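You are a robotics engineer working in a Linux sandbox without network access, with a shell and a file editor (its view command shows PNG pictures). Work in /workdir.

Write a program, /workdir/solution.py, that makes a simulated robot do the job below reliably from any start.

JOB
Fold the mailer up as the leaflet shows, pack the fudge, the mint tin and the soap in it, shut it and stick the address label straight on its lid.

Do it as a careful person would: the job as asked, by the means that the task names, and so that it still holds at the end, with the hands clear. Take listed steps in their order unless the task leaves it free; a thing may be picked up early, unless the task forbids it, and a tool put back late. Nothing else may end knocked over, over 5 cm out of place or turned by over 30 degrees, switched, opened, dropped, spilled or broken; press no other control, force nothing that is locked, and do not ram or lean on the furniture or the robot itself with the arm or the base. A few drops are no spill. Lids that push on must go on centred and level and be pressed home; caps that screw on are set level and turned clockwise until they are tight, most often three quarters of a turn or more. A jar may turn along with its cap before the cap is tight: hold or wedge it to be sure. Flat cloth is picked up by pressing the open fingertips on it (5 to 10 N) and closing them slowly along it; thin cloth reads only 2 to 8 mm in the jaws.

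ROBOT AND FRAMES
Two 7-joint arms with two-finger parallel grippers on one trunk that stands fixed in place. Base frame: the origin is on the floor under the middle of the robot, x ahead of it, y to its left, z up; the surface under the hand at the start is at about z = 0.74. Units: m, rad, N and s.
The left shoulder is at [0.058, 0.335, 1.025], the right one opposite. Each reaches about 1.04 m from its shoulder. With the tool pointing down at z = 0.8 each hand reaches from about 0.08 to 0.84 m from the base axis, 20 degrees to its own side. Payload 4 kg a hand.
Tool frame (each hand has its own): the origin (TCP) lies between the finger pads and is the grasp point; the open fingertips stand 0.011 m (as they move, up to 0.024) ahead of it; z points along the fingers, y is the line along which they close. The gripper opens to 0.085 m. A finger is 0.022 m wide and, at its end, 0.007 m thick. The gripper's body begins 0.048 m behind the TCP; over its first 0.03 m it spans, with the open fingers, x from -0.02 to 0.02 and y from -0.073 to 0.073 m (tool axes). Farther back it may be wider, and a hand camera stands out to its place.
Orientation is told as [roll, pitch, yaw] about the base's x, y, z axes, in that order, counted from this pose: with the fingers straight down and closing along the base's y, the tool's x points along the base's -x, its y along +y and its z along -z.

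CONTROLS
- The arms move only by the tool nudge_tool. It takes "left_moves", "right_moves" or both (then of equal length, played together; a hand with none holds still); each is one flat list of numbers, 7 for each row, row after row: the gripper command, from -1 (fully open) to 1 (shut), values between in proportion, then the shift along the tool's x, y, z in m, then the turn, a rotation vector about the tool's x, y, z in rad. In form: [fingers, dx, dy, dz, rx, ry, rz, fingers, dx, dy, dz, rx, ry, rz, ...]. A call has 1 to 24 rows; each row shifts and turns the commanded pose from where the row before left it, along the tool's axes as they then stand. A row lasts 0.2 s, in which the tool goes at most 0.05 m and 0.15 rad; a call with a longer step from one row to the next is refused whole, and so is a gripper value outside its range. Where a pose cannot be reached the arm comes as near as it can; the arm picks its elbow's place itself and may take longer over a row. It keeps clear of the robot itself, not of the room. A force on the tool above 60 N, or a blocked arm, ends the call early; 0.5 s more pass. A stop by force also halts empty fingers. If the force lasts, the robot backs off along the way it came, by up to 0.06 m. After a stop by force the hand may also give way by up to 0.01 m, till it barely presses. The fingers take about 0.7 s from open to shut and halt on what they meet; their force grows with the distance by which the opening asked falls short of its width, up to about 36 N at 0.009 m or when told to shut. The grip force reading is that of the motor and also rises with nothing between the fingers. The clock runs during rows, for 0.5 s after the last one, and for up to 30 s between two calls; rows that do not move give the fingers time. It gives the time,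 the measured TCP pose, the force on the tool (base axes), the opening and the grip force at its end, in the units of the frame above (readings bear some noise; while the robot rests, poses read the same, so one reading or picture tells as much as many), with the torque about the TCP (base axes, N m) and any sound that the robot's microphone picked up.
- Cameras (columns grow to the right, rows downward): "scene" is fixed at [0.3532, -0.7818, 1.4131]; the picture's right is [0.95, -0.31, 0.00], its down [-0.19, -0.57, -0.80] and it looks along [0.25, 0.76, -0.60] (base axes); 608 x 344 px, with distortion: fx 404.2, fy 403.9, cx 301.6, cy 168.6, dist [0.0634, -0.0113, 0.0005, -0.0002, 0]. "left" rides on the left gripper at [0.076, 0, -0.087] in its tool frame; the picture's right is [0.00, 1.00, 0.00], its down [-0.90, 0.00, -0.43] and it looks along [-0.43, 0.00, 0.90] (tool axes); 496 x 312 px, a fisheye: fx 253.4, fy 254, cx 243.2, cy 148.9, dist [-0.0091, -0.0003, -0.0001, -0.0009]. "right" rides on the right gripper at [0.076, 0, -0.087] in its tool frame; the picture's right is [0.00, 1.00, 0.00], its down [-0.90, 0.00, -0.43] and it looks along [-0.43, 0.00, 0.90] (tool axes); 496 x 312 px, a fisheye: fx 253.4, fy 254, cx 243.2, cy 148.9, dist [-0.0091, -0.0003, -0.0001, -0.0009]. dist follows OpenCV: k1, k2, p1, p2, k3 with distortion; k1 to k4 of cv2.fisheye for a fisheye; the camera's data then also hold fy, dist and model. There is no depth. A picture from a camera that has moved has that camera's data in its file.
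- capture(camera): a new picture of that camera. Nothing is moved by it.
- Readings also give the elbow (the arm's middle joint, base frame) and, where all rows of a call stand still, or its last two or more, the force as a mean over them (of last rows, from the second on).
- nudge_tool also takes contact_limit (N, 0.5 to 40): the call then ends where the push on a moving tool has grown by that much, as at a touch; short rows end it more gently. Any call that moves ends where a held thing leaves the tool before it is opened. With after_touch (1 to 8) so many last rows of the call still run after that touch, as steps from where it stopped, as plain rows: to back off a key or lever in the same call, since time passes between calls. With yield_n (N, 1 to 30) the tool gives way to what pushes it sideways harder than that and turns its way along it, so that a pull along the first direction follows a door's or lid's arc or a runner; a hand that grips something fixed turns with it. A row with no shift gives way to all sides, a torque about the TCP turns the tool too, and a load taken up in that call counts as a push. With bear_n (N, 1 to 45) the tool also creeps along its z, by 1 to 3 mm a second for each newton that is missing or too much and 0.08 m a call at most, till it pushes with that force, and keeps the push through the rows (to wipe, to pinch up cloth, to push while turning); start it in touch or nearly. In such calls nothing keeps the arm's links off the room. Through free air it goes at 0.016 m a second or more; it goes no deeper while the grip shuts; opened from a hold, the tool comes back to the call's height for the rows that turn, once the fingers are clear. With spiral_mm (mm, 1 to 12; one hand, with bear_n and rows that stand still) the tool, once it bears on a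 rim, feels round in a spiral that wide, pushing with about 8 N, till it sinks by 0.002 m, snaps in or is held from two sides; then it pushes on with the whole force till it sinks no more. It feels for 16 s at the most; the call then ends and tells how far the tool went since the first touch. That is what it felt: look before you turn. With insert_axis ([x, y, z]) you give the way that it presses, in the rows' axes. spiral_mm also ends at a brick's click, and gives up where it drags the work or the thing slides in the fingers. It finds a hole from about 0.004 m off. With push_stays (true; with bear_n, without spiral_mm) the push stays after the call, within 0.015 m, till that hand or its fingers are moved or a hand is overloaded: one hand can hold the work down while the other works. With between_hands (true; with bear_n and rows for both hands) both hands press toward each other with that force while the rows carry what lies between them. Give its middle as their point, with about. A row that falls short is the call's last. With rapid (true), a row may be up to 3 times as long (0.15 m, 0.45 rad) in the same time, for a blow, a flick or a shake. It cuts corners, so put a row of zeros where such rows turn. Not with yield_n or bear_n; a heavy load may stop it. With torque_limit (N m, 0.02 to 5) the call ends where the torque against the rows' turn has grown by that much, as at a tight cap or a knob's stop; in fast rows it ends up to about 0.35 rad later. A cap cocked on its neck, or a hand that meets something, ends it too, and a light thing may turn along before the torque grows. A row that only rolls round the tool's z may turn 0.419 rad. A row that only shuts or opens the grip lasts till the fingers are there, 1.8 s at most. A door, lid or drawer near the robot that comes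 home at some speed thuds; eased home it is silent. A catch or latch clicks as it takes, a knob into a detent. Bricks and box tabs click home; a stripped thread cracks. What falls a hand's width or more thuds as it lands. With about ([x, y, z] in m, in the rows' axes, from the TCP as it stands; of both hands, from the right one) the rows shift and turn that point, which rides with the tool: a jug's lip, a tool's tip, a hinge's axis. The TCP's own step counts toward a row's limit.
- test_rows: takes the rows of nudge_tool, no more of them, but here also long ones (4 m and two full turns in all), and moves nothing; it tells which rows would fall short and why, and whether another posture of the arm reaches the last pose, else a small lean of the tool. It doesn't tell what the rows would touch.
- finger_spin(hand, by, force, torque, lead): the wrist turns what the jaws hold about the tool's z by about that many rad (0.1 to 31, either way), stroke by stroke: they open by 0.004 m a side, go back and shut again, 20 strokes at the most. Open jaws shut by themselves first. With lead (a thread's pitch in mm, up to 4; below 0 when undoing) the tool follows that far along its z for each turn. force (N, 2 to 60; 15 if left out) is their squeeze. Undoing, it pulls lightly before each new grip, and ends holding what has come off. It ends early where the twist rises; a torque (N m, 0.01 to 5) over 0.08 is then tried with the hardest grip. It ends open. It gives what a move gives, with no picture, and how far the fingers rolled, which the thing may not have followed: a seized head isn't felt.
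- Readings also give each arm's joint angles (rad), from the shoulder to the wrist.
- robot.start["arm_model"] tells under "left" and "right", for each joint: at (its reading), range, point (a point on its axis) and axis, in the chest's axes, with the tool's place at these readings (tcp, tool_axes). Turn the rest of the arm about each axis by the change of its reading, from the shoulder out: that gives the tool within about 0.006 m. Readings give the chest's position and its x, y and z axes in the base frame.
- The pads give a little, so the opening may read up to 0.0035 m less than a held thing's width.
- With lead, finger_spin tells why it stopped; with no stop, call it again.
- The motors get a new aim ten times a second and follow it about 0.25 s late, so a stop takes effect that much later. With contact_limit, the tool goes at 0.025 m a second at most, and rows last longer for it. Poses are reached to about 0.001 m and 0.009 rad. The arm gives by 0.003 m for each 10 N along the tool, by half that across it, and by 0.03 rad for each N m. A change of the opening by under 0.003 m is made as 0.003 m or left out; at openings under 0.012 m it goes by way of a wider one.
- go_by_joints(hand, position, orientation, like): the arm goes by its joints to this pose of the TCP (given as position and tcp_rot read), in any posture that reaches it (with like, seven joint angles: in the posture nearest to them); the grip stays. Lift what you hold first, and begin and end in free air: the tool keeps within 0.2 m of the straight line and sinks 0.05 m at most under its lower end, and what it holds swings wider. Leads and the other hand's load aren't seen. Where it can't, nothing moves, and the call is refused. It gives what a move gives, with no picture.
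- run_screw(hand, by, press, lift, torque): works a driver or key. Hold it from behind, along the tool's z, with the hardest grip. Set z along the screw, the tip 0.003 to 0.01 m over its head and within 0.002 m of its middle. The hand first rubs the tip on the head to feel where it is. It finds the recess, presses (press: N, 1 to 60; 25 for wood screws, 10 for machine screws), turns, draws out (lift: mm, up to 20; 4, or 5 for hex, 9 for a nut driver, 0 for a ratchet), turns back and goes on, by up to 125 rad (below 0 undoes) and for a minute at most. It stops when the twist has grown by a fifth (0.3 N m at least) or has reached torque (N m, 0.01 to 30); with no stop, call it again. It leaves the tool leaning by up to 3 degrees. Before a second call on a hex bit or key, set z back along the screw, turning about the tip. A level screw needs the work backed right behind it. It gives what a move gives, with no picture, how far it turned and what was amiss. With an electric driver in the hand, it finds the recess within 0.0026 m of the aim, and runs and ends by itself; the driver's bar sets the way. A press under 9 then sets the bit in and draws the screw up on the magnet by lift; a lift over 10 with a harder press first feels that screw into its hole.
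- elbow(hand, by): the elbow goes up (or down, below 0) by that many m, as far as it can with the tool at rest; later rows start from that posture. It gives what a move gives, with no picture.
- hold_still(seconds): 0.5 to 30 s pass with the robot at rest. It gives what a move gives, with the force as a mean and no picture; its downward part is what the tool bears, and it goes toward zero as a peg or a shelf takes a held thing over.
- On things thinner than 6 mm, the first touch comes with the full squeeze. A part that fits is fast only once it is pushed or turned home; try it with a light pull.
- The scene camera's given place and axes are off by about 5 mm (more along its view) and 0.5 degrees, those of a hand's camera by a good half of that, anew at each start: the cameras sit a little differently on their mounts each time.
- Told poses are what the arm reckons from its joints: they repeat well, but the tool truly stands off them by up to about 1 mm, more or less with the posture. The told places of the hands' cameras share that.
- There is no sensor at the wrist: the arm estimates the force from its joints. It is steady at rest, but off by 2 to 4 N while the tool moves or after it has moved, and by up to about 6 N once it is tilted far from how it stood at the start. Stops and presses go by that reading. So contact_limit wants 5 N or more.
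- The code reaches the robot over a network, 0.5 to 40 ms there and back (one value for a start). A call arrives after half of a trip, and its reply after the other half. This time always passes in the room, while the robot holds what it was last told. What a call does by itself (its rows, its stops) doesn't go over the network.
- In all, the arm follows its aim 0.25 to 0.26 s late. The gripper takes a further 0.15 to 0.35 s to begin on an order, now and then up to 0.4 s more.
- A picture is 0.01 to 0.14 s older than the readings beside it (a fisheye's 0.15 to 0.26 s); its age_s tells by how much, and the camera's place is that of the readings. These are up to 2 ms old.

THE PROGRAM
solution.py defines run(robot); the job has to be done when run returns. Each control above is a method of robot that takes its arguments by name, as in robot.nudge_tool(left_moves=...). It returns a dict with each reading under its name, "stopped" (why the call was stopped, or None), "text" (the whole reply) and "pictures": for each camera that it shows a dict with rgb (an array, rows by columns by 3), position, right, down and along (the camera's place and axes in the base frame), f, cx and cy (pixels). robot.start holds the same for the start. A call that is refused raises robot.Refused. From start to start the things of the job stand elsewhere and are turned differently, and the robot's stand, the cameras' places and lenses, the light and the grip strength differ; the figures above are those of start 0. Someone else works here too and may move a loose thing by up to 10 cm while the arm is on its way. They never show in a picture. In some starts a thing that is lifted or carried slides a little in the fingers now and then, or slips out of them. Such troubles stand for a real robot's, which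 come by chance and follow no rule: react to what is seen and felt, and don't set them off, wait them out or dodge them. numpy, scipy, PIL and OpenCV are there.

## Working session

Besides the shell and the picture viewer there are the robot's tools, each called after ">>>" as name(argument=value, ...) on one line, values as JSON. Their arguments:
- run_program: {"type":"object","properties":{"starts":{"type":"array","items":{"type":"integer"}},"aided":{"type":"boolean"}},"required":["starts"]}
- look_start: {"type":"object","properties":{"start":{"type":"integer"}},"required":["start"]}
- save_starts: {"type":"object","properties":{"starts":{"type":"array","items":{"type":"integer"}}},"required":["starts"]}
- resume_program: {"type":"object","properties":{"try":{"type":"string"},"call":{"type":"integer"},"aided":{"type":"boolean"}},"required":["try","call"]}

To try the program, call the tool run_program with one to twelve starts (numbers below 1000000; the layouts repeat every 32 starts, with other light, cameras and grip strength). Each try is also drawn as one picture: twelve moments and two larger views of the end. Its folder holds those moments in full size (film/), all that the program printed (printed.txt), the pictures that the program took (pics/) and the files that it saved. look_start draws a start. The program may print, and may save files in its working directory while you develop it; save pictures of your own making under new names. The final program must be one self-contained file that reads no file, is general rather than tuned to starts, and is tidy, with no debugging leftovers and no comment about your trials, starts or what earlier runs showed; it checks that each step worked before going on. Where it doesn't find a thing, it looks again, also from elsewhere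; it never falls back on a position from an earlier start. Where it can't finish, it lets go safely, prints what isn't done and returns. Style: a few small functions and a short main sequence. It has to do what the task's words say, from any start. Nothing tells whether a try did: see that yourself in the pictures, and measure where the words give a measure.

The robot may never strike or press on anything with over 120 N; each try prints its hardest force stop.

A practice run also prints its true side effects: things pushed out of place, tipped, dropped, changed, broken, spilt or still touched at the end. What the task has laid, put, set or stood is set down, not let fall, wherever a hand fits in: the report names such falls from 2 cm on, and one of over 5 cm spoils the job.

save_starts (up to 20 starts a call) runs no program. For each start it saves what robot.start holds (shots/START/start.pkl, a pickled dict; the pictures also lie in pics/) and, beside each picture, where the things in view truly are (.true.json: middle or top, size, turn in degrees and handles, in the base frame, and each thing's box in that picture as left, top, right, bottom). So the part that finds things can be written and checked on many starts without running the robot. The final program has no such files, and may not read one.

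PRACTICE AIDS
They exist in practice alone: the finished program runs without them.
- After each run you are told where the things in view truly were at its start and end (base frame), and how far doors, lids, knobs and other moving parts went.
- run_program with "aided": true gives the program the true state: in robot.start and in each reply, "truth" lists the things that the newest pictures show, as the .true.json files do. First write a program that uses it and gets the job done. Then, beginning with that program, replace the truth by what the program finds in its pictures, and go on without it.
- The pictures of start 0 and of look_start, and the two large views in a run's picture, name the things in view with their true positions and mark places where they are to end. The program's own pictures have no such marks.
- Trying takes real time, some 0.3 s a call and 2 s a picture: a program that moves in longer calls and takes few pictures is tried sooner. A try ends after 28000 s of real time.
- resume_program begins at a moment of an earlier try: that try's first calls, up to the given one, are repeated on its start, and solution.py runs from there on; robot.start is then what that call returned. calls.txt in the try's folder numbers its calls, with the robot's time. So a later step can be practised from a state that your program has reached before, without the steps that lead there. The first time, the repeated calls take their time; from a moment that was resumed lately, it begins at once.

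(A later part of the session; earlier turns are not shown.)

>>> run_program(starts=[424,425,426,427,428,429,430,431,432,433,434,435])

```text
start 424: the program ran to its end; ended at 1038 s after 592 calls; force stops 0; side effects: none; picture: runs/123_start424/film.png
truly, at the start (base frame, m): mailer middle [0.569, -0.072, 0.741], turned -18.0 degrees; fudge middle [0.575, 0.311, 0.748], turned 114.0 degrees; mailer inside top [0.57, -0.068, 0.743], turned -18.0 degrees; mint tin middle [0.38, 0.319, 0.748], turned -84.0 degrees; soap middle [0.71, 0.352, 0.748], turned 80.0 degrees; address label middle [0.438, -0.333, 0.816], turned -78.0 degrees; mailer front wall middle [0.54, -0.161, 0.741], turned to 0.0 degrees (shut 90.0, open 0.0); mailer left front ear middle [0.425, -0.122, 0.741], turned to -0.0 degrees (shut 90.0, open 0.0); mailer left outer wall middle [0.442, -0.031, 0.741], turned to -0.0 degrees (shut 90.0, open 0.0); mailer back wall middle [0.598, 0.017, 0.741], turned to -0.0 degrees (shut 90.0, open 0.0); mailer left wall top middle [0.406, -0.019, 0.741], turned to 0.0 degrees (shut 90.0, open 0.0); mailer right front ear middle [0.656, -0.197, 0.741], turned to -0.0 degrees (shut 90.0, open 0.0); mailer right outer wall middle [0.695, -0.113, 0.741], turned to -0.0 degrees (shut 90.0, open 0.0); mailer left back ear middle [0.482, 0.053, 0.741], turned to 0.0 degrees (shut 90.0, open 0.0); label feeder middle [0.471, -0.326, 0.777], turned -78.0 degrees; mailer left inner wall middle [0.371, -0.007, 0.741], turned to 0.0 degrees (shut 90.0, open 0.0)
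truly, at the end (base frame, m): address label middle [0.536, 0.0, 0.81], turned -91.0 degrees
truly, parts that move: mailer front wall turns from 90 (shut) to 0 (open) degrees: 0 at the start, -0.1 to 144.1 on the way, 89.4 at the end; mailer left front ear turns from 90 (shut) to 0 (open) degrees: -0 at the start, -18 to 157.4 on the way, 89.5 at the end; mailer left outer wall turns from 90 (shut) to 0 (open) degrees: -0 at the start, -0 to 90.5 on the way, 89.6 at the end; mailer back wall turns from 90 (shut) to 0 (open) degrees: -0 at the start, -0 to 144.1 on the way, 90.8 at the end; mailer left wall top turns from 90 (shut) to 0 (open) degrees: 0 at the start, 0 to 91 on the way, 85.7 at the end; mailer right front ear turns from 90 (shut) to 0 (open) degrees: -0 at the start, -5.8 to 156.5 on the way, 89.8 at the end; mailer right outer wall turns from 90 (shut) to 0 (open) degrees: -0 at the start, -0 to 90.5 on the way, 89.6 at the end; mailer left back ear turns from 90 (shut) to 0 (open) degrees: 0 at the start, -17.5 to 150.8 on the way, 89.5 at the end

start 425: the program ran to its end; ended at 1019 s after 577 calls; force stops 0; side effects: none; picture: runs/123_start425/film.png
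truly, at the start (base frame, m): mailer middle [0.584, -0.028, 0.741], turned -56.0 degrees; fudge middle [0.764, 0.258, 0.748], turned 1.0 degrees; mailer inside top [0.587, -0.025, 0.743], turned -56.0 degrees; mint tin middle [0.676, 0.38, 0.748], turned -78.0 degrees; soap middle [0.511, 0.293, 0.748], turned 128.0 degrees; address label middle [0.636, -0.367, 0.816], turned -77.0 degrees; mailer right front ear middle [0.576, -0.18, 0.741], turned to -0.0 degrees (shut 90.0, open 0.0); mailer left inner wall middle [0.467, 0.144, 0.741], turned to 0.0 degrees (shut 90.0, open 0.0); mailer left lid wing middle [0.674, 0.17, 0.741], turned to 0.0 degrees (shut 90.0, open 0.0); mailer left back ear middle [0.592, 0.125, 0.741], turned to 0.0 degrees (shut 90.0, open 0.0); mailer front wall middle [0.507, -0.08, 0.741], turned to 0.0 degrees (shut 90.0, open 0.0); mailer left wall top middle [0.488, 0.114, 0.741], turned to 0.0 degrees (shut 90.0, open 0.0); mailer right outer wall middle [0.659, -0.138, 0.741], turned to -0.0 degrees (shut 90.0, open 0.0); mailer left outer wall middle [0.509, 0.082, 0.741], turned to -0.0 degrees (shut 90.0, open 0.0); mailer right wall top middle [0.68, -0.169, 0.741], turned to 0.0 degrees (shut 90.0, open 0.0); mailer right inner wall middle [0.701, -0.2, 0.741], turned to 0.0 degrees (shut 90.0, open 0.0)
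truly, at the end (base frame, m): address label middle [0.537, 0.002, 0.81], turned -91.0 degrees
truly, parts that move: mailer right front ear turns from 90 (shut) to 0 (open) degrees: -0 at the start, -2 to 158.6 on the way, 89.7 at the end; mailer left inner wall turns from 90 (shut) to 0 (open) degrees: 0 at the start, 0 to 154.5 on the way, 89.9 at the end; mailer left lid wing turns from 90 (shut) to 0 (open) degrees: 0 at the start, 0 to 158.7 on the way, 89.2 at the end; mailer left back ear turns from 90 (shut) to 0 (open) degrees: 0 at the start, -17.6 to 151.3 on the way, 89.5 at the end; mailer front wall turns from 90 (shut) to 0 (open) degrees: 0 at the start, 0 to 143.4 on the way, 89.4 at the end; mailer left wall top turns from 90 (shut) to 0 (open) degrees: 0 at the start, 0 to 94 on the way, 89.5 at the end; mailer right outer wall turns from 90 (shut) to 0 (open) degrees: -0 at the start, -0 to 90.5 on the way, 89.6 at the end; mailer left outer wall turns from 90 (shut) to 0 (open) degrees: -0 at the start, -0 to 90.5 on the way, 89.6 at the end

start 426: the program ran to its end; ended at 1125 s after 638 calls; force stops 0; side effects: none; picture: runs/123_start426/film.png
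truly, at the start (base frame, m): mailer middle [0.595, 0.086, 0.741], turned -111.0 degrees; fudge middle [0.803, 0.274, 0.748], turned -144.0 degrees; mailer inside top [0.599, 0.084, 0.743], turned -111.0 degrees; mint tin middle [0.568, 0.448, 0.748], turned 5.0 degrees; soap middle [0.525, 0.329, 0.748], turned 100.0 degrees; address label middle [0.568, -0.334, 0.816], turned -107.0 degrees; mailer left front ear middle [0.551, 0.232, 0.741], turned to -0.0 degrees (shut 90.0, open 0.0); mailer right front ear middle [0.466, 0.004, 0.741], turned to -0.0 degrees (shut 90.0, open 0.0); mailer front wall middle [0.508, 0.118, 0.741], turned to 0.0 degrees (shut 90.0, open 0.0); mailer left wall top middle [0.655, 0.246, 0.741], turned to 0.0 degrees (shut 90.0, open 0.0); mailer left outer wall middle [0.642, 0.21, 0.741], turned to -0.0 degrees (shut 90.0, open 0.0); mailer left inner wall middle [0.668, 0.281, 0.741], turned to 0.0 degrees (shut 90.0, open 0.0); mailer right inner wall middle [0.522, -0.109, 0.741], turned to 0.0 degrees (shut 90.0, open 0.0); mailer right wall top middle [0.535, -0.074, 0.741], turned to 0.0 degrees (shut 90.0, open 0.0); mailer right outer wall middle [0.548, -0.039, 0.741], turned to -0.0 degrees (shut 90.0, open 0.0); mailer left back ear middle [0.724, 0.167, 0.741], turned to 0.0 degrees (shut 90.0, open 0.0)
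truly, at the end (base frame, m): address label middle [0.535, 0.001, 0.81], turned -91.0 degrees
truly, parts that move: mailer left front ear turns from 90 (shut) to 0 (open) degrees: -0 at the start, -17.1 to 155.6 on the way, 89.5 at the end; mailer right front ear turns from 90 (shut) to 0 (open) degrees: -0 at the start, -1.2 to 158 on the way, 89.8 at the end; mailer front wall turns from 90 (shut) to 0 (open) degrees: 0 at the start, 0 to 142.9 on the way, 89.3 at the end; mailer left wall top turns from 90 (shut) to 0 (open) degrees: 0 at the start, 0 to 94 on the way, 90 at the end; mailer left outer wall turns from 90 (shut) to 0 (open) degrees: -0 at the start, -0 to 90.5 on the way, 89.6 at the end; mailer left inner wall turns from 90 (shut) to 0 (open) degrees: 0 at the start, 0 to 154.4 on the way, 89.4 at the end; mailer right inner wall turns from 90 (shut) to 0 (open) degrees: 0 at the start, -0.1 to 154.6 on the way, 88.9 at the end; mailer right wall top turns from 90 (shut) to 0 (open) degrees: 0 at the start, 0 to 94 on the way, 90.5 at the end

start 427: the program ran to its end; ended at 1077 s after 590 calls; force stops 0; side effects: none; picture: runs/123_start427/film.png
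truly, at the start (base frame, m): mailer middle [0.583, 0.173, 0.741], turned -59.0 degrees; fudge middle [0.822, 0.453, 0.748], turned 68.0 degrees; mailer inside top [0.586, 0.175, 0.743], turned -59.0 degrees; mint tin middle [0.713, 0.578, 0.748], turned -95.0 degrees; soap middle [0.59, 0.565, 0.748], turned 177.0 degrees; address label middle [0.621, -0.279, 0.816], turned -108.0 degrees; mailer front wall middle [0.503, 0.125, 0.741], turned to 0.0 degrees (shut 90.0, open 0.0); mailer right front ear middle [0.566, 0.022, 0.741], turned to -0.0 degrees (shut 90.0, open 0.0); mailer left front ear middle [0.441, 0.23, 0.741], turned to -0.0 degrees (shut 90.0, open 0.0); mailer left inner wall middle [0.476, 0.352, 0.741], turned to 0.0 degrees (shut 90.0, open 0.0); mailer left wall top middle [0.495, 0.32, 0.741], turned to -0.0 degrees (shut 90.0, open 0.0); mailer right outer wall middle [0.651, 0.059, 0.741], turned to -0.0 degrees (shut 90.0, open 0.0); mailer right wall top middle [0.671, 0.027, 0.741], turned to 0.0 degrees (shut 90.0, open 0.0); mailer left outer wall middle [0.514, 0.287, 0.741], turned to -0.0 degrees (shut 90.0, open 0.0); mailer right inner wall middle [0.69, -0.005, 0.741], turned to 0.0 degrees (shut 90.0, open 0.0); mailer left back ear middle [0.599, 0.325, 0.741], turned to 0.0 degrees (shut 90.0, open 0.0)
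truly, at the end (base frame, m): address label middle [0.535, 0.005, 0.81], turned -92.0 degrees
truly, parts that move: mailer front wall turns from 90 (shut) to 0 (open) degrees: 0 at the start, 0 to 144.1 on the way, 89.4 at the end; mailer right front ear turns from 90 (shut) to 0 (open) degrees: -0 at the start, -5.8 to 155.6 on the way, 89.5 at the end; mailer left front ear turns from 90 (shut) to 0 (open) degrees: -0 at the start, -18.5 to 159.6 on the way, 89.5 at the end; mailer left inner wall turns from 90 (shut) to 0 (open) degrees: 0 at the start, 0 to 154.5 on the way, 89.4 at the end; mailer left wall top turns from 90 (shut) to 0 (open) degrees: -0 at the start, -0 to 94 on the way, 90 at the end; mailer right outer wall turns from 90 (shut) to 0 (open) degrees: -0 at the start, -0 to 90.5 on the way, 89.6 at the end; mailer right wall top turns from 90 (shut) to 0 (open) degrees: 0 at the start, 0 to 94 on the way, 89.3 at the end; mailer left outer wall turns from 90 (shut) to 0 (open) degrees: -0 at the start, -0 to 90.5 on the way, 89.6 at the end

start 428: the program ran to its end; ended at 974 s after 542 calls; force stops 0; side effects: none; picture: runs/123_start428/film.png
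truly, at the start (base frame, m): mailer middle [0.581, 0.041, 0.741], turned -11.0 degrees; fudge middle [0.779, 0.334, 0.748], turned 154.0 degrees; mailer inside top [0.582, 0.045, 0.743], turned -11.0 degrees; mint tin middle [0.601, 0.42, 0.748], turned 24.0 degrees; soap middle [0.495, 0.506, 0.748], turned 63.0 degrees; address label middle [0.564, -0.39, 0.816], turned -112.0 degrees; mailer left lid wing middle [0.505, 0.245, 0.741], turned to 0.0 degrees (shut 90.0, open 0.0); mailer tuck flap middle [0.633, 0.31, 0.741], turned to -0.0 degrees (shut 90.0, open 0.0); mailer left front ear middle [0.444, -0.026, 0.741], turned to -0.0 degrees (shut 90.0, open 0.0); mailer lid middle [0.616, 0.224, 0.741], turned to -0.0 degrees (shut 90.0, open 0.0); mailer front wall middle [0.563, -0.05, 0.741], turned to 0.0 degrees (shut 90.0, open 0.0); mailer left back ear middle [0.479, 0.155, 0.741], turned to 0.0 degrees (shut 90.0, open 0.0); mailer left outer wall middle [0.45, 0.067, 0.741], turned to -0.0 degrees (shut 90.0, open 0.0); mailer left wall top middle [0.413, 0.074, 0.741], turned to -0.0 degrees (shut 90.0, open 0.0); mailer left inner wall middle [0.377, 0.081, 0.741], turned to -0.0 degrees (shut 90.0, open 0.0); mailer back wall middle [0.599, 0.133, 0.741], turned to -0.0 degrees (shut 90.0, open 0.0)
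truly, at the end (base frame, m): address label middle [0.533, 0.0, 0.81], turned -92.0 degrees
truly, parts that move: mailer left lid wing turns from 90 (shut) to 0 (open) degrees: 0 at the start, 0 to 160.9 on the way, 89.2 at the end; mailer tuck flap turns from 90 (shut) to 0 (open) degrees: -0 at the start, -0.3 to 127.3 on the way, 88.1 at the end; mailer left front ear turns from 90 (shut) to 0 (open) degrees: -0 at the start, -17.7 to 158 on the way, 89.5 at the end; mailer lid turns from 90 (shut) to 0 (open) degrees: -0 at the start, -3.2 to 91.5 on the way, 91.5 at the end; mailer front wall turns from 90 (shut) to 0 (open) degrees: 0 at the start, -0.1 to 144.1 on the way, 89.3 at the end; mailer left back ear turns from 90 (shut) to 0 (open) degrees: 0 at the start, -17.5 to 151.3 on the way, 89.5 at the end; mailer left outer wall turns from 90 (shut) to 0 (open) degrees: -0 at the start, -0 to 90.5 on the way, 89.6 at the end; mailer left wall top turns from 90 (shut) to 0 (open) degrees: -0 at the start, -0 to 94.2 on the way, 89.5 at the end

start 429: the program ran to its end; ended at 1046 s after 586 calls; force stops 0; side effects: none; picture: runs/123_start429/film.png
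truly, at the start (base frame, m): mailer middle [0.545, -0.205, 0.741], turned -30.0 degrees; fudge middle [0.453, 0.086, 0.748], turned 165.0 degrees; mailer inside top [0.547, -0.201, 0.743], turned -30.0 degrees; mint tin middle [0.66, 0.157, 0.748], turned -96.0 degrees; soap middle [0.479, 0.366, 0.748], turned -151.0 degrees; address label middle [0.497, -0.449, 0.816], turned -88.0 degrees; mailer front wall middle [0.498, -0.286, 0.741], turned to 0.0 degrees (shut 90.0, open 0.0); mailer left front ear middle [0.393, -0.224, 0.741], turned to -0.0 degrees (shut 90.0, open 0.0); mailer left outer wall middle [0.429, -0.139, 0.741], turned to -0.0 degrees (shut 90.0, open 0.0); mailer left wall top middle [0.396, -0.12, 0.741], turned to -0.0 degrees (shut 90.0, open 0.0); mailer back wall middle [0.591, -0.123, 0.741], turned to -0.0 degrees (shut 90.0, open 0.0); mailer right front ear middle [0.604, -0.345, 0.741], turned to -0.0 degrees (shut 90.0, open 0.0); mailer left lid wing middle [0.539, 0.012, 0.741], turned to 0.0 degrees (shut 90.0, open 0.0); label feeder middle [0.53, -0.447, 0.777], turned -88.0 degrees; mailer left back ear middle [0.485, -0.064, 0.741], turned to 0.0 degrees (shut 90.0, open 0.0); mailer right outer wall middle [0.66, -0.271, 0.741], turned to -0.0 degrees (shut 90.0, open 0.0)
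truly, at the end (base frame, m): address label middle [0.534, 0.001, 0.81], turned -91.0 degrees
truly, parts that move: mailer front wall turns from 90 (shut) to 0 (open) degrees: 0 at the start, 0 to 143.1 on the way, 89.4 at the end; mailer left front ear turns from 90 (shut) to 0 (open) degrees: -0 at the start, -17.4 to 157 on the way, 89.5 at the end; mailer left outer wall turns from 90 (shut) to 0 (open) degrees: -0 at the start, -0 to 90.5 on the way, 89.6 at the end; mailer left wall top turns from 90 (shut) to 0 (open) degrees: -0 at the start, -0 to 94 on the way, 90 at the end; mailer back wall turns from 90 (shut) to 0 (open) degrees: -0 at the start, -0 to 143.2 on the way, 90.8 at the end; mailer right front ear turns from 90 (shut) to 0 (open) degrees: -0 at the start, -1.1 to 157 on the way, 89.7 at the end; mailer left lid wing turns from 90 (shut) to 0 (open) degrees: 0 at the start, 0 to 159.6 on the way, 89.2 at the end; mailer left back ear turns from 90 (shut) to 0 (open) degrees: 0 at the start, -17.7 to 150.1 on the way, 89.5 at the end

start 430: the program ran to its end; ended at 1041 s after 583 calls; force stops 0; side effects: none; picture: runs/123_start430/film.png
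truly, at the start (base frame, m): mailer middle [0.626, -0.009, 0.741], turned 172.0 degrees; fudge middle [0.652, 0.381, 0.748], turned 177.0 degrees; mailer inside top [0.626, -0.013, 0.743], turned 172.0 degrees; mint tin middle [0.521, 0.284, 0.748], turned 28.0 degrees; soap middle [0.774, 0.214, 0.748], turned -169.0 degrees; address label middle [0.645, -0.457, 0.816], turned -70.0 degrees; mailer right lid wing middle [0.49, -0.178, 0.741], turned to 0.0 degrees (shut 90.0, open 0.0); mailer lid middle [0.602, -0.193, 0.741], turned to -0.0 degrees (shut 90.0, open 0.0); mailer tuck flap middle [0.59, -0.28, 0.741], turned to -0.0 degrees (shut 90.0, open 0.0); mailer right back ear middle [0.494, -0.084, 0.741], turned to 0.0 degrees (shut 90.0, open 0.0); mailer back wall middle [0.614, -0.102, 0.741], turned to -0.0 degrees (shut 90.0, open 0.0); mailer right front ear middle [0.518, 0.099, 0.741], turned to -0.0 degrees (shut 90.0, open 0.0); mailer left lid wing middle [0.713, -0.208, 0.741], turned to 0.0 degrees (shut 90.0, open 0.0); mailer right outer wall middle [0.494, 0.009, 0.741], turned to -0.0 degrees (shut 90.0, open 0.0); mailer right wall top middle [0.457, 0.014, 0.741], turned to -0.0 degrees (shut 90.0, open 0.0); mailer front wall middle [0.639, 0.083, 0.741], turned to 0.0 degrees (shut 90.0, open 0.0)
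truly, at the end (base frame, m): address label middle [0.536, 0.002, 0.81], turned -90.0 degrees
truly, parts that move: mailer right lid wing turns from 90 (shut) to 0 (open) degrees: 0 at the start, 0 to 154.9 on the way, 91.7 at the end; mailer lid turns from 90 (shut) to 0 (open) degrees: -0 at the start, -3.8 to 91.5 on the way, 91.5 at the end; mailer tuck flap turns from 90 (shut) to 0 (open) degrees: -0 at the start, -0 to 125.3 on the way, 88.1 at the end; mailer right back ear turns from 90 (shut) to 0 (open) degrees: 0 at the start, -5.5 to 152 on the way, 89.5 at the end; mailer back wall turns from 90 (shut) to 0 (open) degrees: -0 at the start, -0.1 to 143.7 on the way, 90.8 at the end; mailer right front ear turns from 90 (shut) to 0 (open) degrees: -0 at the start, -1.1 to 154.5 on the way, 89.7 at the end; mailer left lid wing turns from 90 (shut) to 0 (open) degrees: 0 at the start, 0 to 160.9 on the way, 89.2 at the end; mailer right outer wall turns from 90 (shut) to 0 (open) degrees: -0 at the start, -0 to 90.5 on the way, 89.6 at the end

start 431: the program ran to its end; ended at 1154 s after 694 calls; force stops 0; side effects: none; picture: runs/123_start431/film.png
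truly, at the start (base frame, m): mailer middle [0.496, 0.001, 0.741], turned -93.0 degrees; fudge middle [0.788, 0.176, 0.748], turned -34.0 degrees; mailer inside top [0.5, 0.0, 0.743], turned -93.0 degrees; mint tin middle [0.607, 0.335, 0.748], turned -76.0 degrees; soap middle [0.72, 0.339, 0.748], turned -93.0 degrees; address label middle [0.537, -0.445, 0.816], turned -80.0 degrees; mailer right wall top middle [0.488, -0.17, 0.741], turned to 0.0 degrees (shut 90.0, open 0.0); mailer right outer wall middle [0.49, -0.132, 0.741], turned to -0.0 degrees (shut 90.0, open 0.0); mailer right inner wall middle [0.486, -0.207, 0.741], turned to 0.0 degrees (shut 90.0, open 0.0); mailer right back ear middle [0.582, -0.125, 0.741], turned to 0.0 degrees (shut 90.0, open 0.0); mailer left inner wall middle [0.507, 0.209, 0.741], turned to 0.0 degrees (shut 90.0, open 0.0); mailer right front ear middle [0.398, -0.116, 0.741], turned to -0.0 degrees (shut 90.0, open 0.0); mailer left wall top middle [0.505, 0.171, 0.741], turned to 0.0 degrees (shut 90.0, open 0.0); mailer right lid wing middle [0.676, -0.121, 0.741], turned to 0.0 degrees (shut 90.0, open 0.0); mailer left outer wall middle [0.503, 0.133, 0.741], turned to -0.0 degrees (shut 90.0, open 0.0); mailer back wall middle [0.59, -0.004, 0.741], turned to -0.0 degrees (shut 90.0, open 0.0)
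truly, at the end (base frame, m): address label middle [0.526, 0.004, 0.81], turned -91.0 degrees
truly, parts that move: mailer right wall top turns from 90 (shut) to 0 (open) degrees: 0 at the start, 0 to 94 on the way, 90.6 at the end; mailer right outer wall turns from 90 (shut) to 0 (open) degrees: -0 at the start, -0 to 90.5 on the way, 89.6 at the end; mailer right inner wall turns from 90 (shut) to 0 (open) degrees: 0 at the start, -0.1 to 154.7 on the way, 88.8 at the end; mailer right back ear turns from 90 (shut) to 0 (open) degrees: 0 at the start, -1 to 150.4 on the way, 89.5 at the end; mailer left inner wall turns from 90 (shut) to 0 (open) degrees: 0 at the start, 0 to 154.5 on the way, 89.4 at the end; mailer right front ear turns from 90 (shut) to 0 (open) degrees: -0 at the start, -3.4 to 157.5 on the way, 89.7 at the end; mailer left wall top turns from 90 (shut) to 0 (open) degrees: 0 at the start, 0 to 94 on the way, 90 at the end; mailer right lid wing turns from 90 (shut) to 0 (open) degrees: 0 at the start, 0 to 158.2 on the way, 93.1 at the end

start 432: the program ran to its end; ended at 1049 s after 586 calls; force stops 0; side effects: none; picture: runs/123_start432/film.png
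truly, at the start (base frame, m): mailer middle [0.58, -0.083, 0.741], turned -9.0 degrees; fudge middle [0.687, 0.426, 0.748], turned -1.0 degrees; mailer inside top [0.581, -0.079, 0.743], turned -9.0 degrees; mint tin middle [0.397, 0.107, 0.748], turned -81.0 degrees; soap middle [0.629, 0.288, 0.748], turned -160.0 degrees; address label middle [0.441, -0.389, 0.816], turned -75.0 degrees; mailer left front ear middle [0.446, -0.154, 0.741], turned to -0.0 degrees (shut 90.0, open 0.0); mailer left outer wall middle [0.449, -0.061, 0.741], turned to -0.0 degrees (shut 90.0, open 0.0); mailer left wall top middle [0.411, -0.055, 0.741], turned to -0.0 degrees (shut 90.0, open 0.0); mailer left inner wall middle [0.375, -0.05, 0.741], turned to -0.0 degrees (shut 90.0, open 0.0); mailer front wall middle [0.565, -0.175, 0.741], turned to 0.0 degrees (shut 90.0, open 0.0); mailer left lid wing middle [0.498, 0.119, 0.741], turned to 0.0 degrees (shut 90.0, open 0.0); mailer left back ear middle [0.475, 0.028, 0.741], turned to 0.0 degrees (shut 90.0, open 0.0); label feeder middle [0.473, -0.38, 0.777], turned -75.0 degrees; mailer back wall middle [0.595, 0.01, 0.741], turned to -0.0 degrees (shut 90.0, open 0.0); mailer tuck flap middle [0.623, 0.188, 0.741], turned to -0.0 degrees (shut 90.0, open 0.0)
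truly, at the end (base frame, m): address label middle [0.538, 0.004, 0.81], turned -91.0 degrees
truly, parts that move: mailer left front ear turns from 90 (shut) to 0 (open) degrees: -0 at the start, -15.9 to 155 on the way, 89.5 at the end; mailer left outer wall turns from 90 (shut) to 0 (open) degrees: -0 at the start, -0 to 90.5 on the way, 89.6 at the end; mailer left wall top turns from 90 (shut) to 0 (open) degrees: -0 at the start, -0 to 94.1 on the way, 89.8 at the end; mailer left inner wall turns from 90 (shut) to 0 (open) degrees: -0 at the start, -0 to 154.3 on the way, 89.6 at the end; mailer front wall turns from 90 (shut) to 0 (open) degrees: 0 at the start, -0.1 to 142.6 on the way, 89.4 at the end; mailer left lid wing turns from 90 (shut) to 0 (open) degrees: 0 at the start, 0 to 160.3 on the way, 89.2 at the end; mailer left back ear turns from 90 (shut) to 0 (open) degrees: 0 at the start, -17.6 to 150.3 on the way, 89.5 at the end; mailer back wall turns from 90 (shut) to 0 (open) degrees: -0 at the start, -0 to 143.2 on the way, 90.8 at the end

start 433: the program ran to its end; ended at 1027 s after 577 calls; force stops 0; side effects: none; picture: runs/123_start433/film.png
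truly, at the start (base frame, m): mailer middle [0.527, 0.079, 0.741], turned -103.0 degrees; fudge middle [0.626, 0.457, 0.748], turned -88.0 degrees; mailer inside top [0.531, 0.078, 0.743], turned -103.0 degrees; mint tin middle [0.707, 0.326, 0.748], turned 136.0 degrees; soap middle [0.455, 0.33, 0.748], turned 109.0 degrees; address label middle [0.519, -0.302, 0.816], turned -127.0 degrees; mailer left inner wall middle [0.573, 0.282, 0.741], turned to 0.0 degrees (shut 90.0, open 0.0); mailer left wall top middle [0.565, 0.246, 0.741], turned to 0.0 degrees (shut 90.0, open 0.0); mailer right wall top middle [0.489, -0.087, 0.741], turned to 0.0 degrees (shut 90.0, open 0.0); mailer right inner wall middle [0.481, -0.124, 0.741], turned to 0.0 degrees (shut 90.0, open 0.0); mailer right outer wall middle [0.498, -0.051, 0.741], turned to -0.0 degrees (shut 90.0, open 0.0); mailer left front ear middle [0.464, 0.218, 0.741], turned to -0.0 degrees (shut 90.0, open 0.0); mailer left outer wall middle [0.557, 0.209, 0.741], turned to -0.0 degrees (shut 90.0, open 0.0); mailer right front ear middle [0.411, -0.019, 0.741], turned to -0.0 degrees (shut 90.0, open 0.0); mailer right back ear middle [0.59, -0.06, 0.741], turned to 0.0 degrees (shut 90.0, open 0.0); mailer left back ear middle [0.644, 0.177, 0.741], turned to 0.0 degrees (shut 90.0, open 0.0)
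truly, at the end (base frame, m): address label middle [0.534, 0.005, 0.811], turned -91.0 degrees
truly, parts that move: mailer left inner wall turns from 90 (shut) to 0 (open) degrees: 0 at the start, 0 to 154.6 on the way, 89.9 at the end; mailer left wall top turns from 90 (shut) to 0 (open) degrees: 0 at the start, 0 to 94 on the way, 89.5 at the end; mailer right wall top turns from 90 (shut) to 0 (open) degrees: 0 at the start, 0 to 94 on the way, 90.1 at the end; mailer right inner wall turns from 90 (shut) to 0 (open) degrees: 0 at the start, 0 to 154.6 on the way, 89.3 at the end; mailer right outer wall turns from 90 (shut) to 0 (open) degrees: -0 at the start, -0 to 90.5 on the way, 89.6 at the end; mailer left front ear turns from 90 (shut) to 0 (open) degrees: -0 at the start, -17.9 to 157.3 on the way, 89.5 at the end; mailer left outer wall turns from 90 (shut) to 0 (open) degrees: -0 at the start, -0 to 90.5 on the way, 89.6 at the end; mailer right front ear turns from 90 (shut) to 0 (open) degrees: -0 at the start, -5.7 to 156.6 on the way, 89.7 at the end

start 434: the program ran to its end; ended at 1071 s after 606 calls; force stops 0; side effects: none; picture: runs/123_start434/film.png
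truly, at the start (base frame, m): mailer middle [0.634, 0.065, 0.741], turned 140.0 degrees; fudge middle [0.733, 0.349, 0.748], turned 84.0 degrees; mailer inside top [0.631, 0.062, 0.743], turned 140.0 degrees; mint tin middle [0.508, 0.338, 0.748], turned -108.0 degrees; soap middle [0.456, 0.428, 0.748], turned 169.0 degrees; address label middle [0.518, -0.36, 0.816], turned -90.0 degrees; mailer right inner wall middle [0.473, 0.197, 0.741], turned to 0.0 degrees (shut 90.0, open 0.0); mailer right wall top middle [0.502, 0.174, 0.741], turned to 0.0 degrees (shut 90.0, open 0.0); mailer right lid wing middle [0.429, -0.007, 0.741], turned to 0.0 degrees (shut 90.0, open 0.0); mailer right front ear middle [0.599, 0.213, 0.741], turned to -0.0 degrees (shut 90.0, open 0.0); mailer right outer wall middle [0.531, 0.149, 0.741], turned to -0.0 degrees (shut 90.0, open 0.0); mailer tuck flap middle [0.46, -0.146, 0.741], turned to -0.0 degrees (shut 90.0, open 0.0); mailer lid middle [0.516, -0.078, 0.741], turned to -0.0 degrees (shut 90.0, open 0.0); mailer right back ear middle [0.482, 0.071, 0.741], turned to 0.0 degrees (shut 90.0, open 0.0); mailer back wall middle [0.574, -0.007, 0.741], turned to -0.0 degrees (shut 90.0, open 0.0); mailer left lid wing middle [0.603, -0.15, 0.741], turned to 0.0 degrees (shut 90.0, open 0.0)
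truly, at the end (base frame, m): address label middle [0.534, 0.001, 0.81], turned -92.0 degrees
truly, parts that move: mailer right inner wall turns from 90 (shut) to 0 (open) degrees: 0 at the start, -0.1 to 154.5 on the way, 88.8 at the end; mailer right wall top turns from 90 (shut) to 0 (open) degrees: 0 at the start, 0 to 94 on the way, 90.6 at the end; mailer right lid wing turns from 90 (shut) to 0 (open) degrees: 0 at the start, 0 to 155.1 on the way, 92 at the end; mailer right front ear turns from 90 (shut) to 0 (open) degrees: -0 at the start, -1.9 to 155.2 on the way, 89.6 at the end; mailer right outer wall turns from 90 (shut) to 0 (open) degrees: -0 at the start, -0 to 90.5 on the way, 89.6 at the end; mailer tuck flap turns from 90 (shut) to 0 (open) degrees: -0 at the start, -0 to 127.8 on the way, 88.1 at the end; mailer lid turns from 90 (shut) to 0 (open) degrees: -0 at the start, -4 to 91.5 on the way, 91.5 at the end; mailer right back ear turns from 90 (shut) to 0 (open) degrees: 0 at the start, -4.2 to 152.3 on the way, 89.5 at the end

start 435: the program ran to its end; ended at 1041 s after 576 calls; force stops 0; side effects: none; picture: runs/123_start435/film.png
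truly, at the start (base frame, m): mailer middle [0.55, -0.092, 0.741], turned -77.0 degrees; fudge middle [0.611, 0.241, 0.748], turned -161.0 degrees; mailer inside top [0.554, -0.091, 0.743], turned -77.0 degrees; mint tin middle [0.575, 0.364, 0.748], turned 138.0 degrees; soap middle [0.728, 0.177, 0.748], turned 177.0 degrees; address label middle [0.718, -0.457, 0.816], turned -52.0 degrees; mailer right front ear middle [0.488, -0.231, 0.741], turned to -0.0 degrees (shut 90.0, open 0.0); mailer right outer wall middle [0.58, -0.222, 0.741], turned to -0.0 degrees (shut 90.0, open 0.0); mailer right wall top middle [0.588, -0.259, 0.741], turned to 0.0 degrees (shut 90.0, open 0.0); mailer right inner wall middle [0.597, -0.295, 0.741], turned to 0.0 degrees (shut 90.0, open 0.0); mailer front wall middle [0.46, -0.113, 0.741], turned to 0.0 degrees (shut 90.0, open 0.0); mailer left inner wall middle [0.504, 0.111, 0.741], turned to 0.0 degrees (shut 90.0, open 0.0); mailer left wall top middle [0.512, 0.075, 0.741], turned to 0.0 degrees (shut 90.0, open 0.0); mailer right back ear middle [0.667, -0.19, 0.741], turned to 0.0 degrees (shut 90.0, open 0.0); mailer left outer wall middle [0.521, 0.038, 0.741], turned to -0.0 degrees (shut 90.0, open 0.0); mailer left back ear middle [0.613, 0.047, 0.741], turned to 0.0 degrees (shut 90.0, open 0.0)
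truly, at the end (base frame, m): address label middle [0.534, 0.002, 0.81], turned -91.0 degrees
truly, parts that move: mailer right front ear turns from 90 (shut) to 0 (open) degrees: -0 at the start, -5.4 to 157.9 on the way, 89.7 at the end; mailer right outer wall turns from 90 (shut) to 0 (open) degrees: -0 at the start, -0 to 90.5 on the way, 89.6 at the end; mailer right wall top turns from 90 (shut) to 0 (open) degrees: 0 at the start, 0 to 94 on the way, 90.5 at the end; mailer right inner wall turns from 90 (shut) to 0 (open) degrees: 0 at the start, 0 to 154.7 on the way, 88.9 at the end; mailer front wall turns from 90 (shut) to 0 (open) degrees: 0 at the start, 0 to 143.9 on the way, 89.4 at the end; mailer left inner wall turns from 90 (shut) to 0 (open) degrees: 0 at the start, 0 to 154.4 on the way, 89.9 at the end; mailer left wall top turns from 90 (shut) to 0 (open) degrees: 0 at the start, 0 to 94 on the way, 89.5 at the end; mailer right back ear turns from 90 (shut) to 0 (open) degrees: 0 at the start, -5.2 to 151.7 on the way, 89.5 at the end
```

```bash
cd /workdir && ls runs/123_start431 runs/123_start431/film; head -3 runs/123_start431/calls.txt | cut -c1-300; for d in runs/123_*; do echo $d $(grep -c "left the tool" $d/calls.txt) $(cat $d/printed.txt | wc -l); done; cat last.py; cat mg.py
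```

```text
runs/123_start431:
calls.txt
film
film.png
pics
printed.txt
solution.py

runs/123_start431/film:
00_0s.png
01_35s.png
02_84s.png
03_127s.png
04_179s.png
05_255s.png
06_403s.png
07_561s.png
08_694s.png
09_815s.png
10_1013s.png
11_1154s.png
1 1.6 s nudge_tool
2 4.1 s nudge_tool
3 5.8 s nudge_tool
runs/123_start424 0 0
runs/123_start425 0 0
runs/123_start426 0 0
runs/123_start427 0 0
runs/123_start428 0 0
runs/123_start429 0 0
runs/123_start430 0 0
runs/123_start431 0 0
runs/123_start432 0 0
runs/123_start433 0 0
runs/123_start434 0 0
runs/123_start435 0 0
"""last.py RUN N [SKIP]: sheet of the last N pictures that a run took"""
import sys,glob,cv2,numpy as np
F=sorted(glob.glob(f'runs/{sys.argv[1]}/pics/*.png')); n=int(sys.argv[2]); k=int(sys.argv[3]) if len(sys.argv)>3 else 0; F=F[len(F)-n-k:len(F)-k]
I=[cv2.putText(cv2.resize(cv2.imread(f),(496,312)),f.split('/')[-1],(3,16),0,.55,(0,0,255),2) for f in F]
while len(I)%3: I.append(I[0]*0)
cv2.imwrite('v/a.png',np.vstack([np.hstack(I[i:i+3]) for i in range(0,len(I),3)]))
"""mg.py PREFIX... : margins of the step checks over runs"""
import glob,re,sys,numpy as np
from collections import defaultdict
D=defaultdict(list)
for a in sys.argv[1:]:
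  for f in sorted(glob.glob(f'runs/{a}*/log.txt')):
    L=open(f).read().split('\n'); n=f.split('/')[1].replace('_start',':'); last=None; looks=0
    for l in L:
        if l.startswith('  look'):
            last=l; looks+=1; D['q'].append((float(re.search(r' q([\d.]+)',l)[1]),n))
            m=re.search(r'err (\S+)',l)
            if m:
                for k,v in zip(('ex','ey','eyaw'),m[1].split(',')): D[k].append((float(v),n+'@'+l.split()[1]))
        elif l.startswith('=='):
            name=l.split(' call')[0][3:]
            if '(' in name and last and 'pack' not in name and 'stick' not in name:
                for k,v in re.findall(r'(\w+)=(-?\d+)',last): D[name+' '+k].append((int(v),n))
            if '(' in name: D['n '+name].append((looks,n))
            looks=0
        for key,pat in (('inside',r'inside (\d+)'),('inhand',r'in hand \D+([\d.]+)'),('cal',r'calibrate ([\d.]+)'),('felt',r'felt (\S+)'),('labq',r'label \{.*?agreement:([\d.]+)')):
            m=re.search(pat,l)
            if m: D[key].append((float(m[1]),n))
    for i,l in enumerate([l for l in L if 'label off' in l]): D[f'laboff{i}'].append((float(re.search(r'agreement:([\d.e-]+)',l)[1]),n))
    s=[l.split()[-2:] for l in L if 'squeeze fudge' in l]
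    if s: D['fudge F'].append((max(float(x[1]) for x in s),n)); D['fudge short'].append((max(float(x[0]) for x in s),n))
for k,v in D.items():
    v.sort()
    if not(k.startswith('n ') and v[0][0]==v[-1][0]): print(f'{k:26s} {v[0][0]} ({v[0][1]}) {v[1][0] if len(v)>1 else ""} .. {v[len(v)//2][0]} .. {v[-2][0] if len(v)>1 else ""} {v[-1][0]} ({v[-1][1]})')
```

View /workdir/runs/123_start431/film.png

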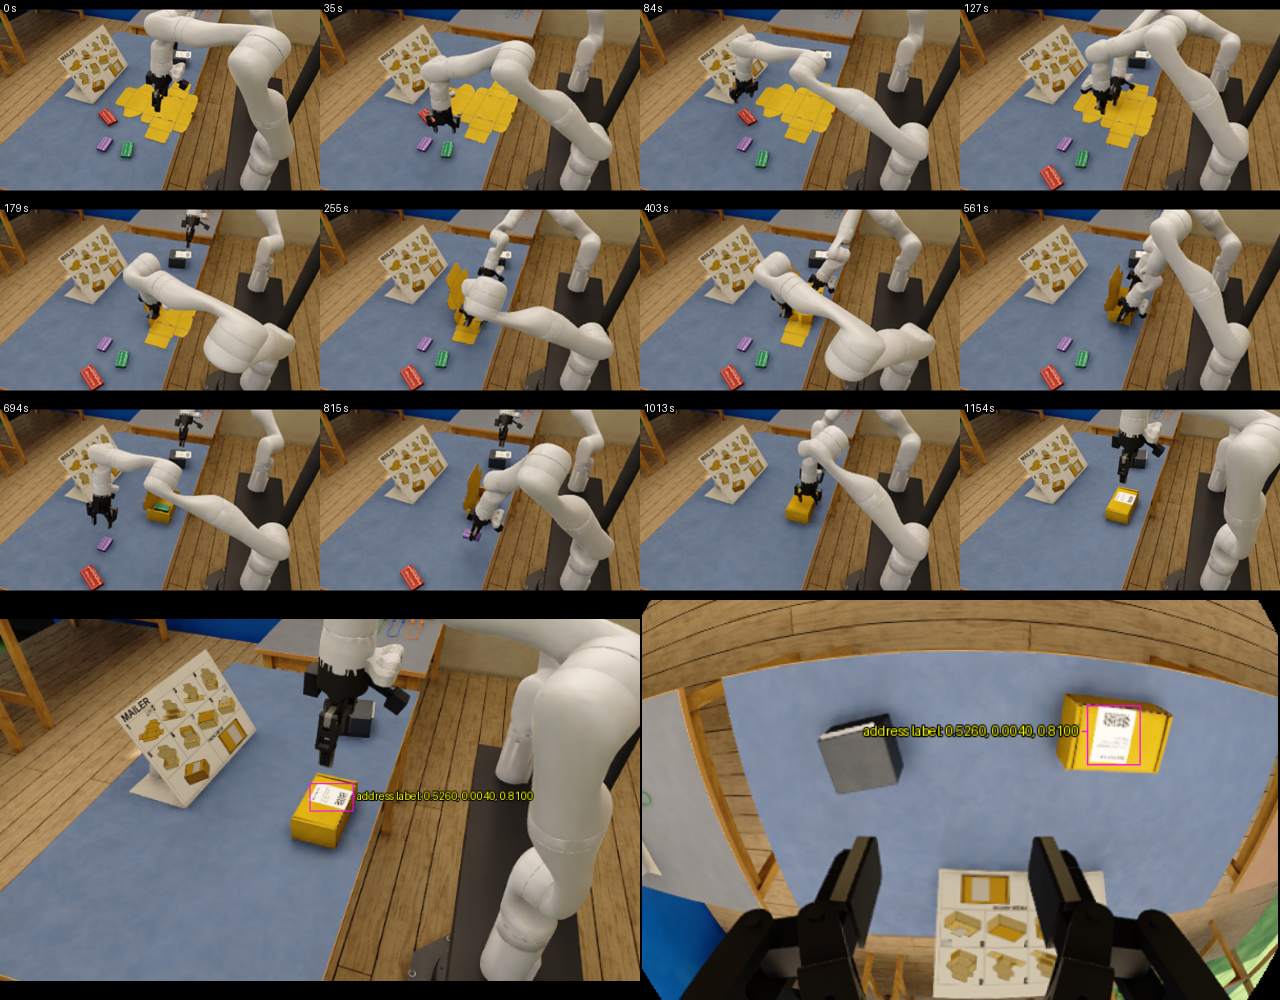

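```bash
cd /workdir && cat > ends.py <<'E'
import sys,glob,cv2,numpy as np
I=[]
for d in sorted(glob.glob(f'runs/{sys.argv[1]}_*')):
    f=sorted(glob.glob(d+'/pics/*.png'))[-1]
    I.append(cv2.putText(cv2.resize(cv2.imread(f),(496,312)),d.split('start')[1],(3,20),0,.7,(0,0,255),2))
while len(I)%3: I.append(I[0]*0)
cv2.imwrite('v/ends.png',np.vstack([np.hstack(I[i:i+3]) for i in range(0,len(I),3)]))
E
python3 ends.py 123; ls runs/123_start431/pics/*.png | wc -l; awk '$2>660 && $2<900 && /capture/' runs/123_start431/calls.txt | tr '\n' ';' | cut -c1-1500; ls runs/123_start431/pics/*.png | xargs -n1 basename | tr '\n' ' ' | cut -c1-2500
```

```text
134
396 661.0 s capture;400 666.2 s capture;403 668.3 s capture;406 673.0 s capture;409 675.5 s capture;417 682.8 s capture;421 688.4 s capture;424 690.6 s capture;427 695.4 s capture;430 697.9 s capture;438 706.8 s capture;442 711.1 s capture;445 713.3 s capture;448 718.0 s capture;451 720.6 s capture;459 733.7 s capture;463 737.8 s capture;466 740.0 s capture;469 744.5 s capture;472 747.0 s capture;480 755.2 s capture;482 756.6 s capture;486 760.9 s capture;490 765.8 s capture;493 768.0 s capture;496 774.9 s capture;499 777.4 s capture;510 797.9 s capture;513 800.0 s capture;516 803.8 s capture;519 806.2 s capture;527 813.8 s capture;529 815.1 s capture;535 823.9 s capture;539 828.9 s capture;542 830.9 s capture;545 837.2 s capture;548 839.6 s capture;558 852.0 s capture;560 853.4 s capture;566 861.7 s capture;573 872.8 s capture;
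000_left.png 000_right.png 000_scene.png 006_left.png 007_right.png 010_left.png 011_right.png 015_left.png 016_right.png 020_left.png 021_right.png 026_left.png 030_left.png 034_left.png 037_left.png 050_left.png 054_left.png 058_left.png 061_left.png 073_left.png 076_left.png 079_left.png 083_left.png 086_left.png 100_left.png 103_left.png 104_right.png 112_left.png 113_right.png 130_left.png 131_right.png 147_left.png 148_right.png 156_left.png 157_right.png 172_left.png 173_right.png 187_left.png 188_right.png 196_left.png 197_right.png 205_left.png 206_right.png 224_left.png 225_right.png 244_left.png 245_right.png 255_left.png 256_right.png 265_left.png 266_right.png 273_left.png 287_left.png 295_left.png 323_left.png 329_left.png 330_right.png 337_right.png 351_right.png 359_right.png 386_right.png 393_left.png 394_right.png 397_left.png 400_left.png 403_left.png 406_left.png 415_left.png 419_left.png 422_left.png 425_left.png 428_left.png 436_right.png 438_left.png 445_left.png 449_left.png 452_left.png 455_left.png 458_left.png 466_left.png 470_left.png 473_left.png 477_left.png 480_left.png 488_left.png 492_left.png 495_left.png 498_left.png 501_left.png 510_left.png 514_left.png 517_left.png 520_left.png 523_left.png 531_right.png 533_left.png 537_left.png 541_left.png 544_left.png 548_left.png 551_left.png 562_left.png 565_left.png 568_left.png 571_left.png 579_right.png 582_left.png 588_left.png 592_left.png 595_left.png 598_left.png 601_left.png 611_right.png 613_left.png 620_left.png 627_left.png 637_left.png 645_left.png 650_left.png 651_right.png 657_right.png 665_right.png 670_left.png 671_right.png 693_left.png 694_right.png 697_right.png 700_right.png 703_right.png 706_right.png 712_right.png 715_left.png 722_left.png 745_left.png 
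```

View /workdir/v/ends.png

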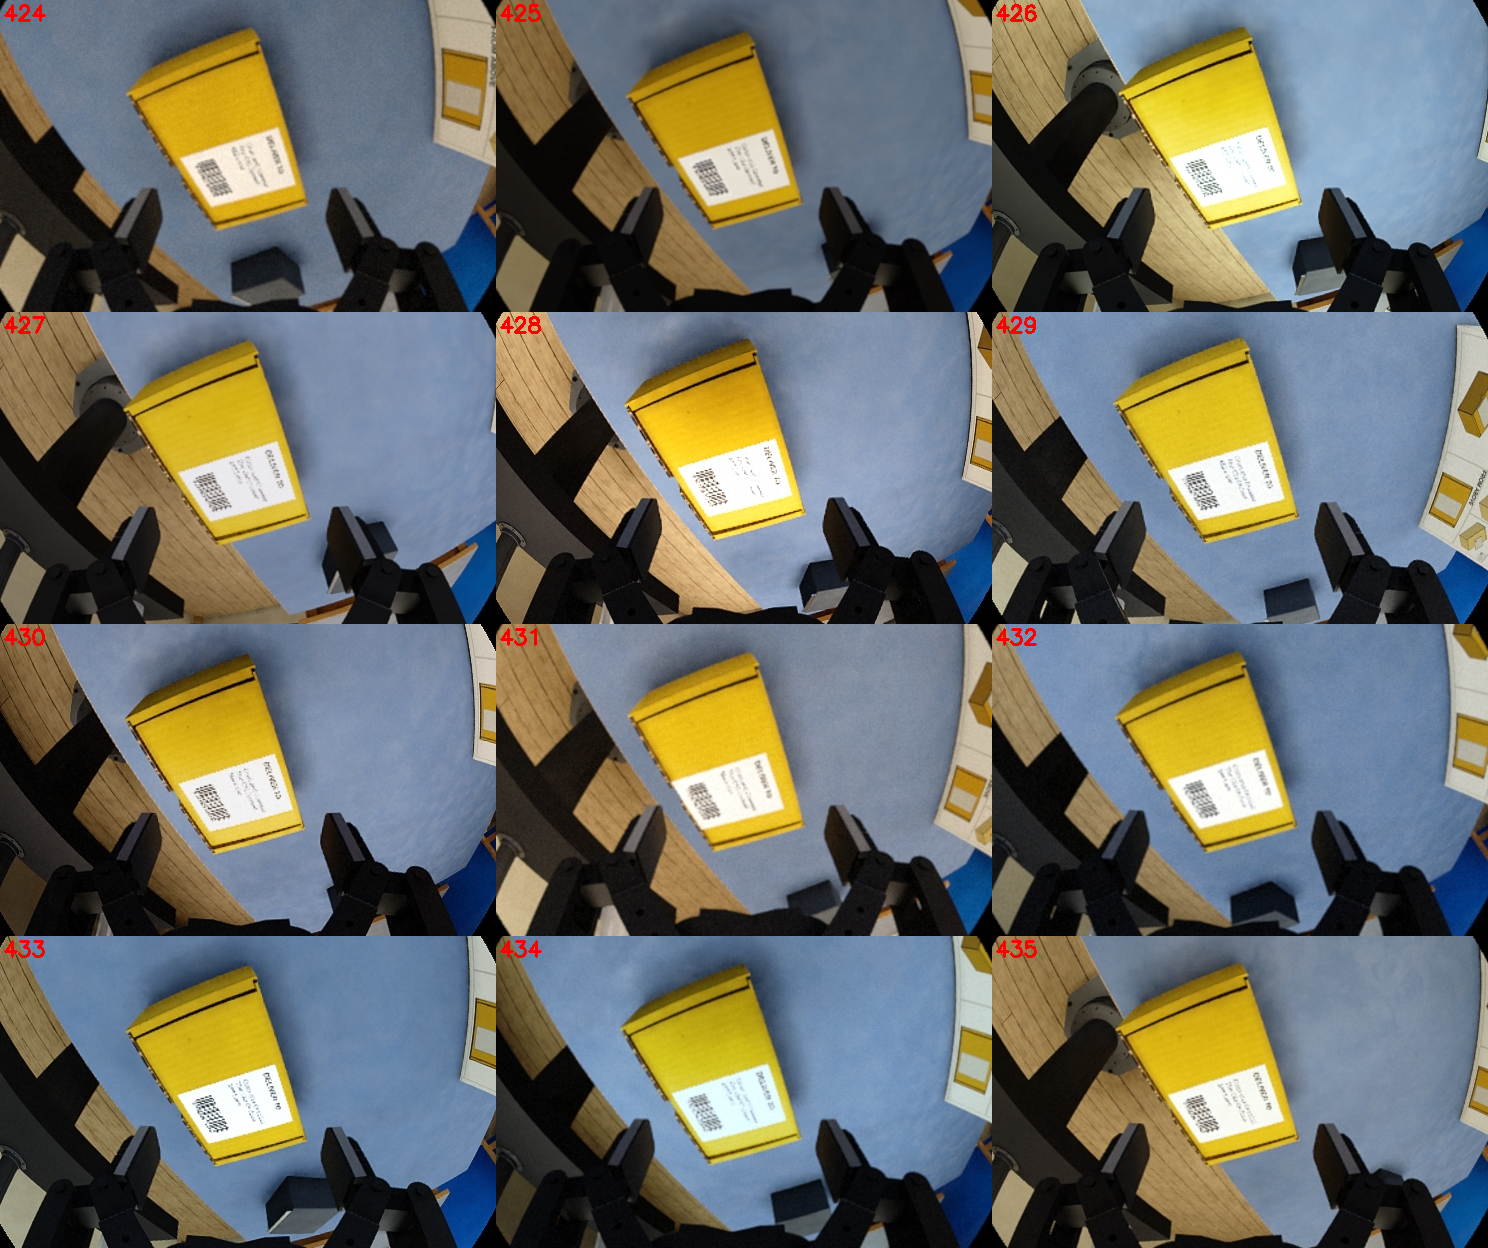

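```bash
cd /workdir && python3 - <<'E'
import cv2,numpy as np
P='runs/123_start431/pics/'
F='406_left 415_left 438_left 445_left 458_left 466_left 480_left 488_left 501_left 510_left 523_left 533_left 537_left 551_left 562_left 571_left 582_left 588_left 613_left 620_left'.split()
I=[cv2.putText(cv2.resize(cv2.imread(P+f+'.png'),(372,234)),f,(3,16),0,.55,(0,0,255),2) for f in F]
cv2.imwrite('v/a.png',np.vstack([np.hstack(I[i:i+4]) for i in range(0,len(I),4)]))
I=[cv2.resize(cv2.imread(P+f+'.png')[90:260,130:340],None,fx=3.5,fy=3.5,interpolation=cv2.INTER_CUBIC) for f in ('722_left','745_left')]
cv2.imwrite('v/b.png',np.hstack(I))
E
```

```text
(no output)
```

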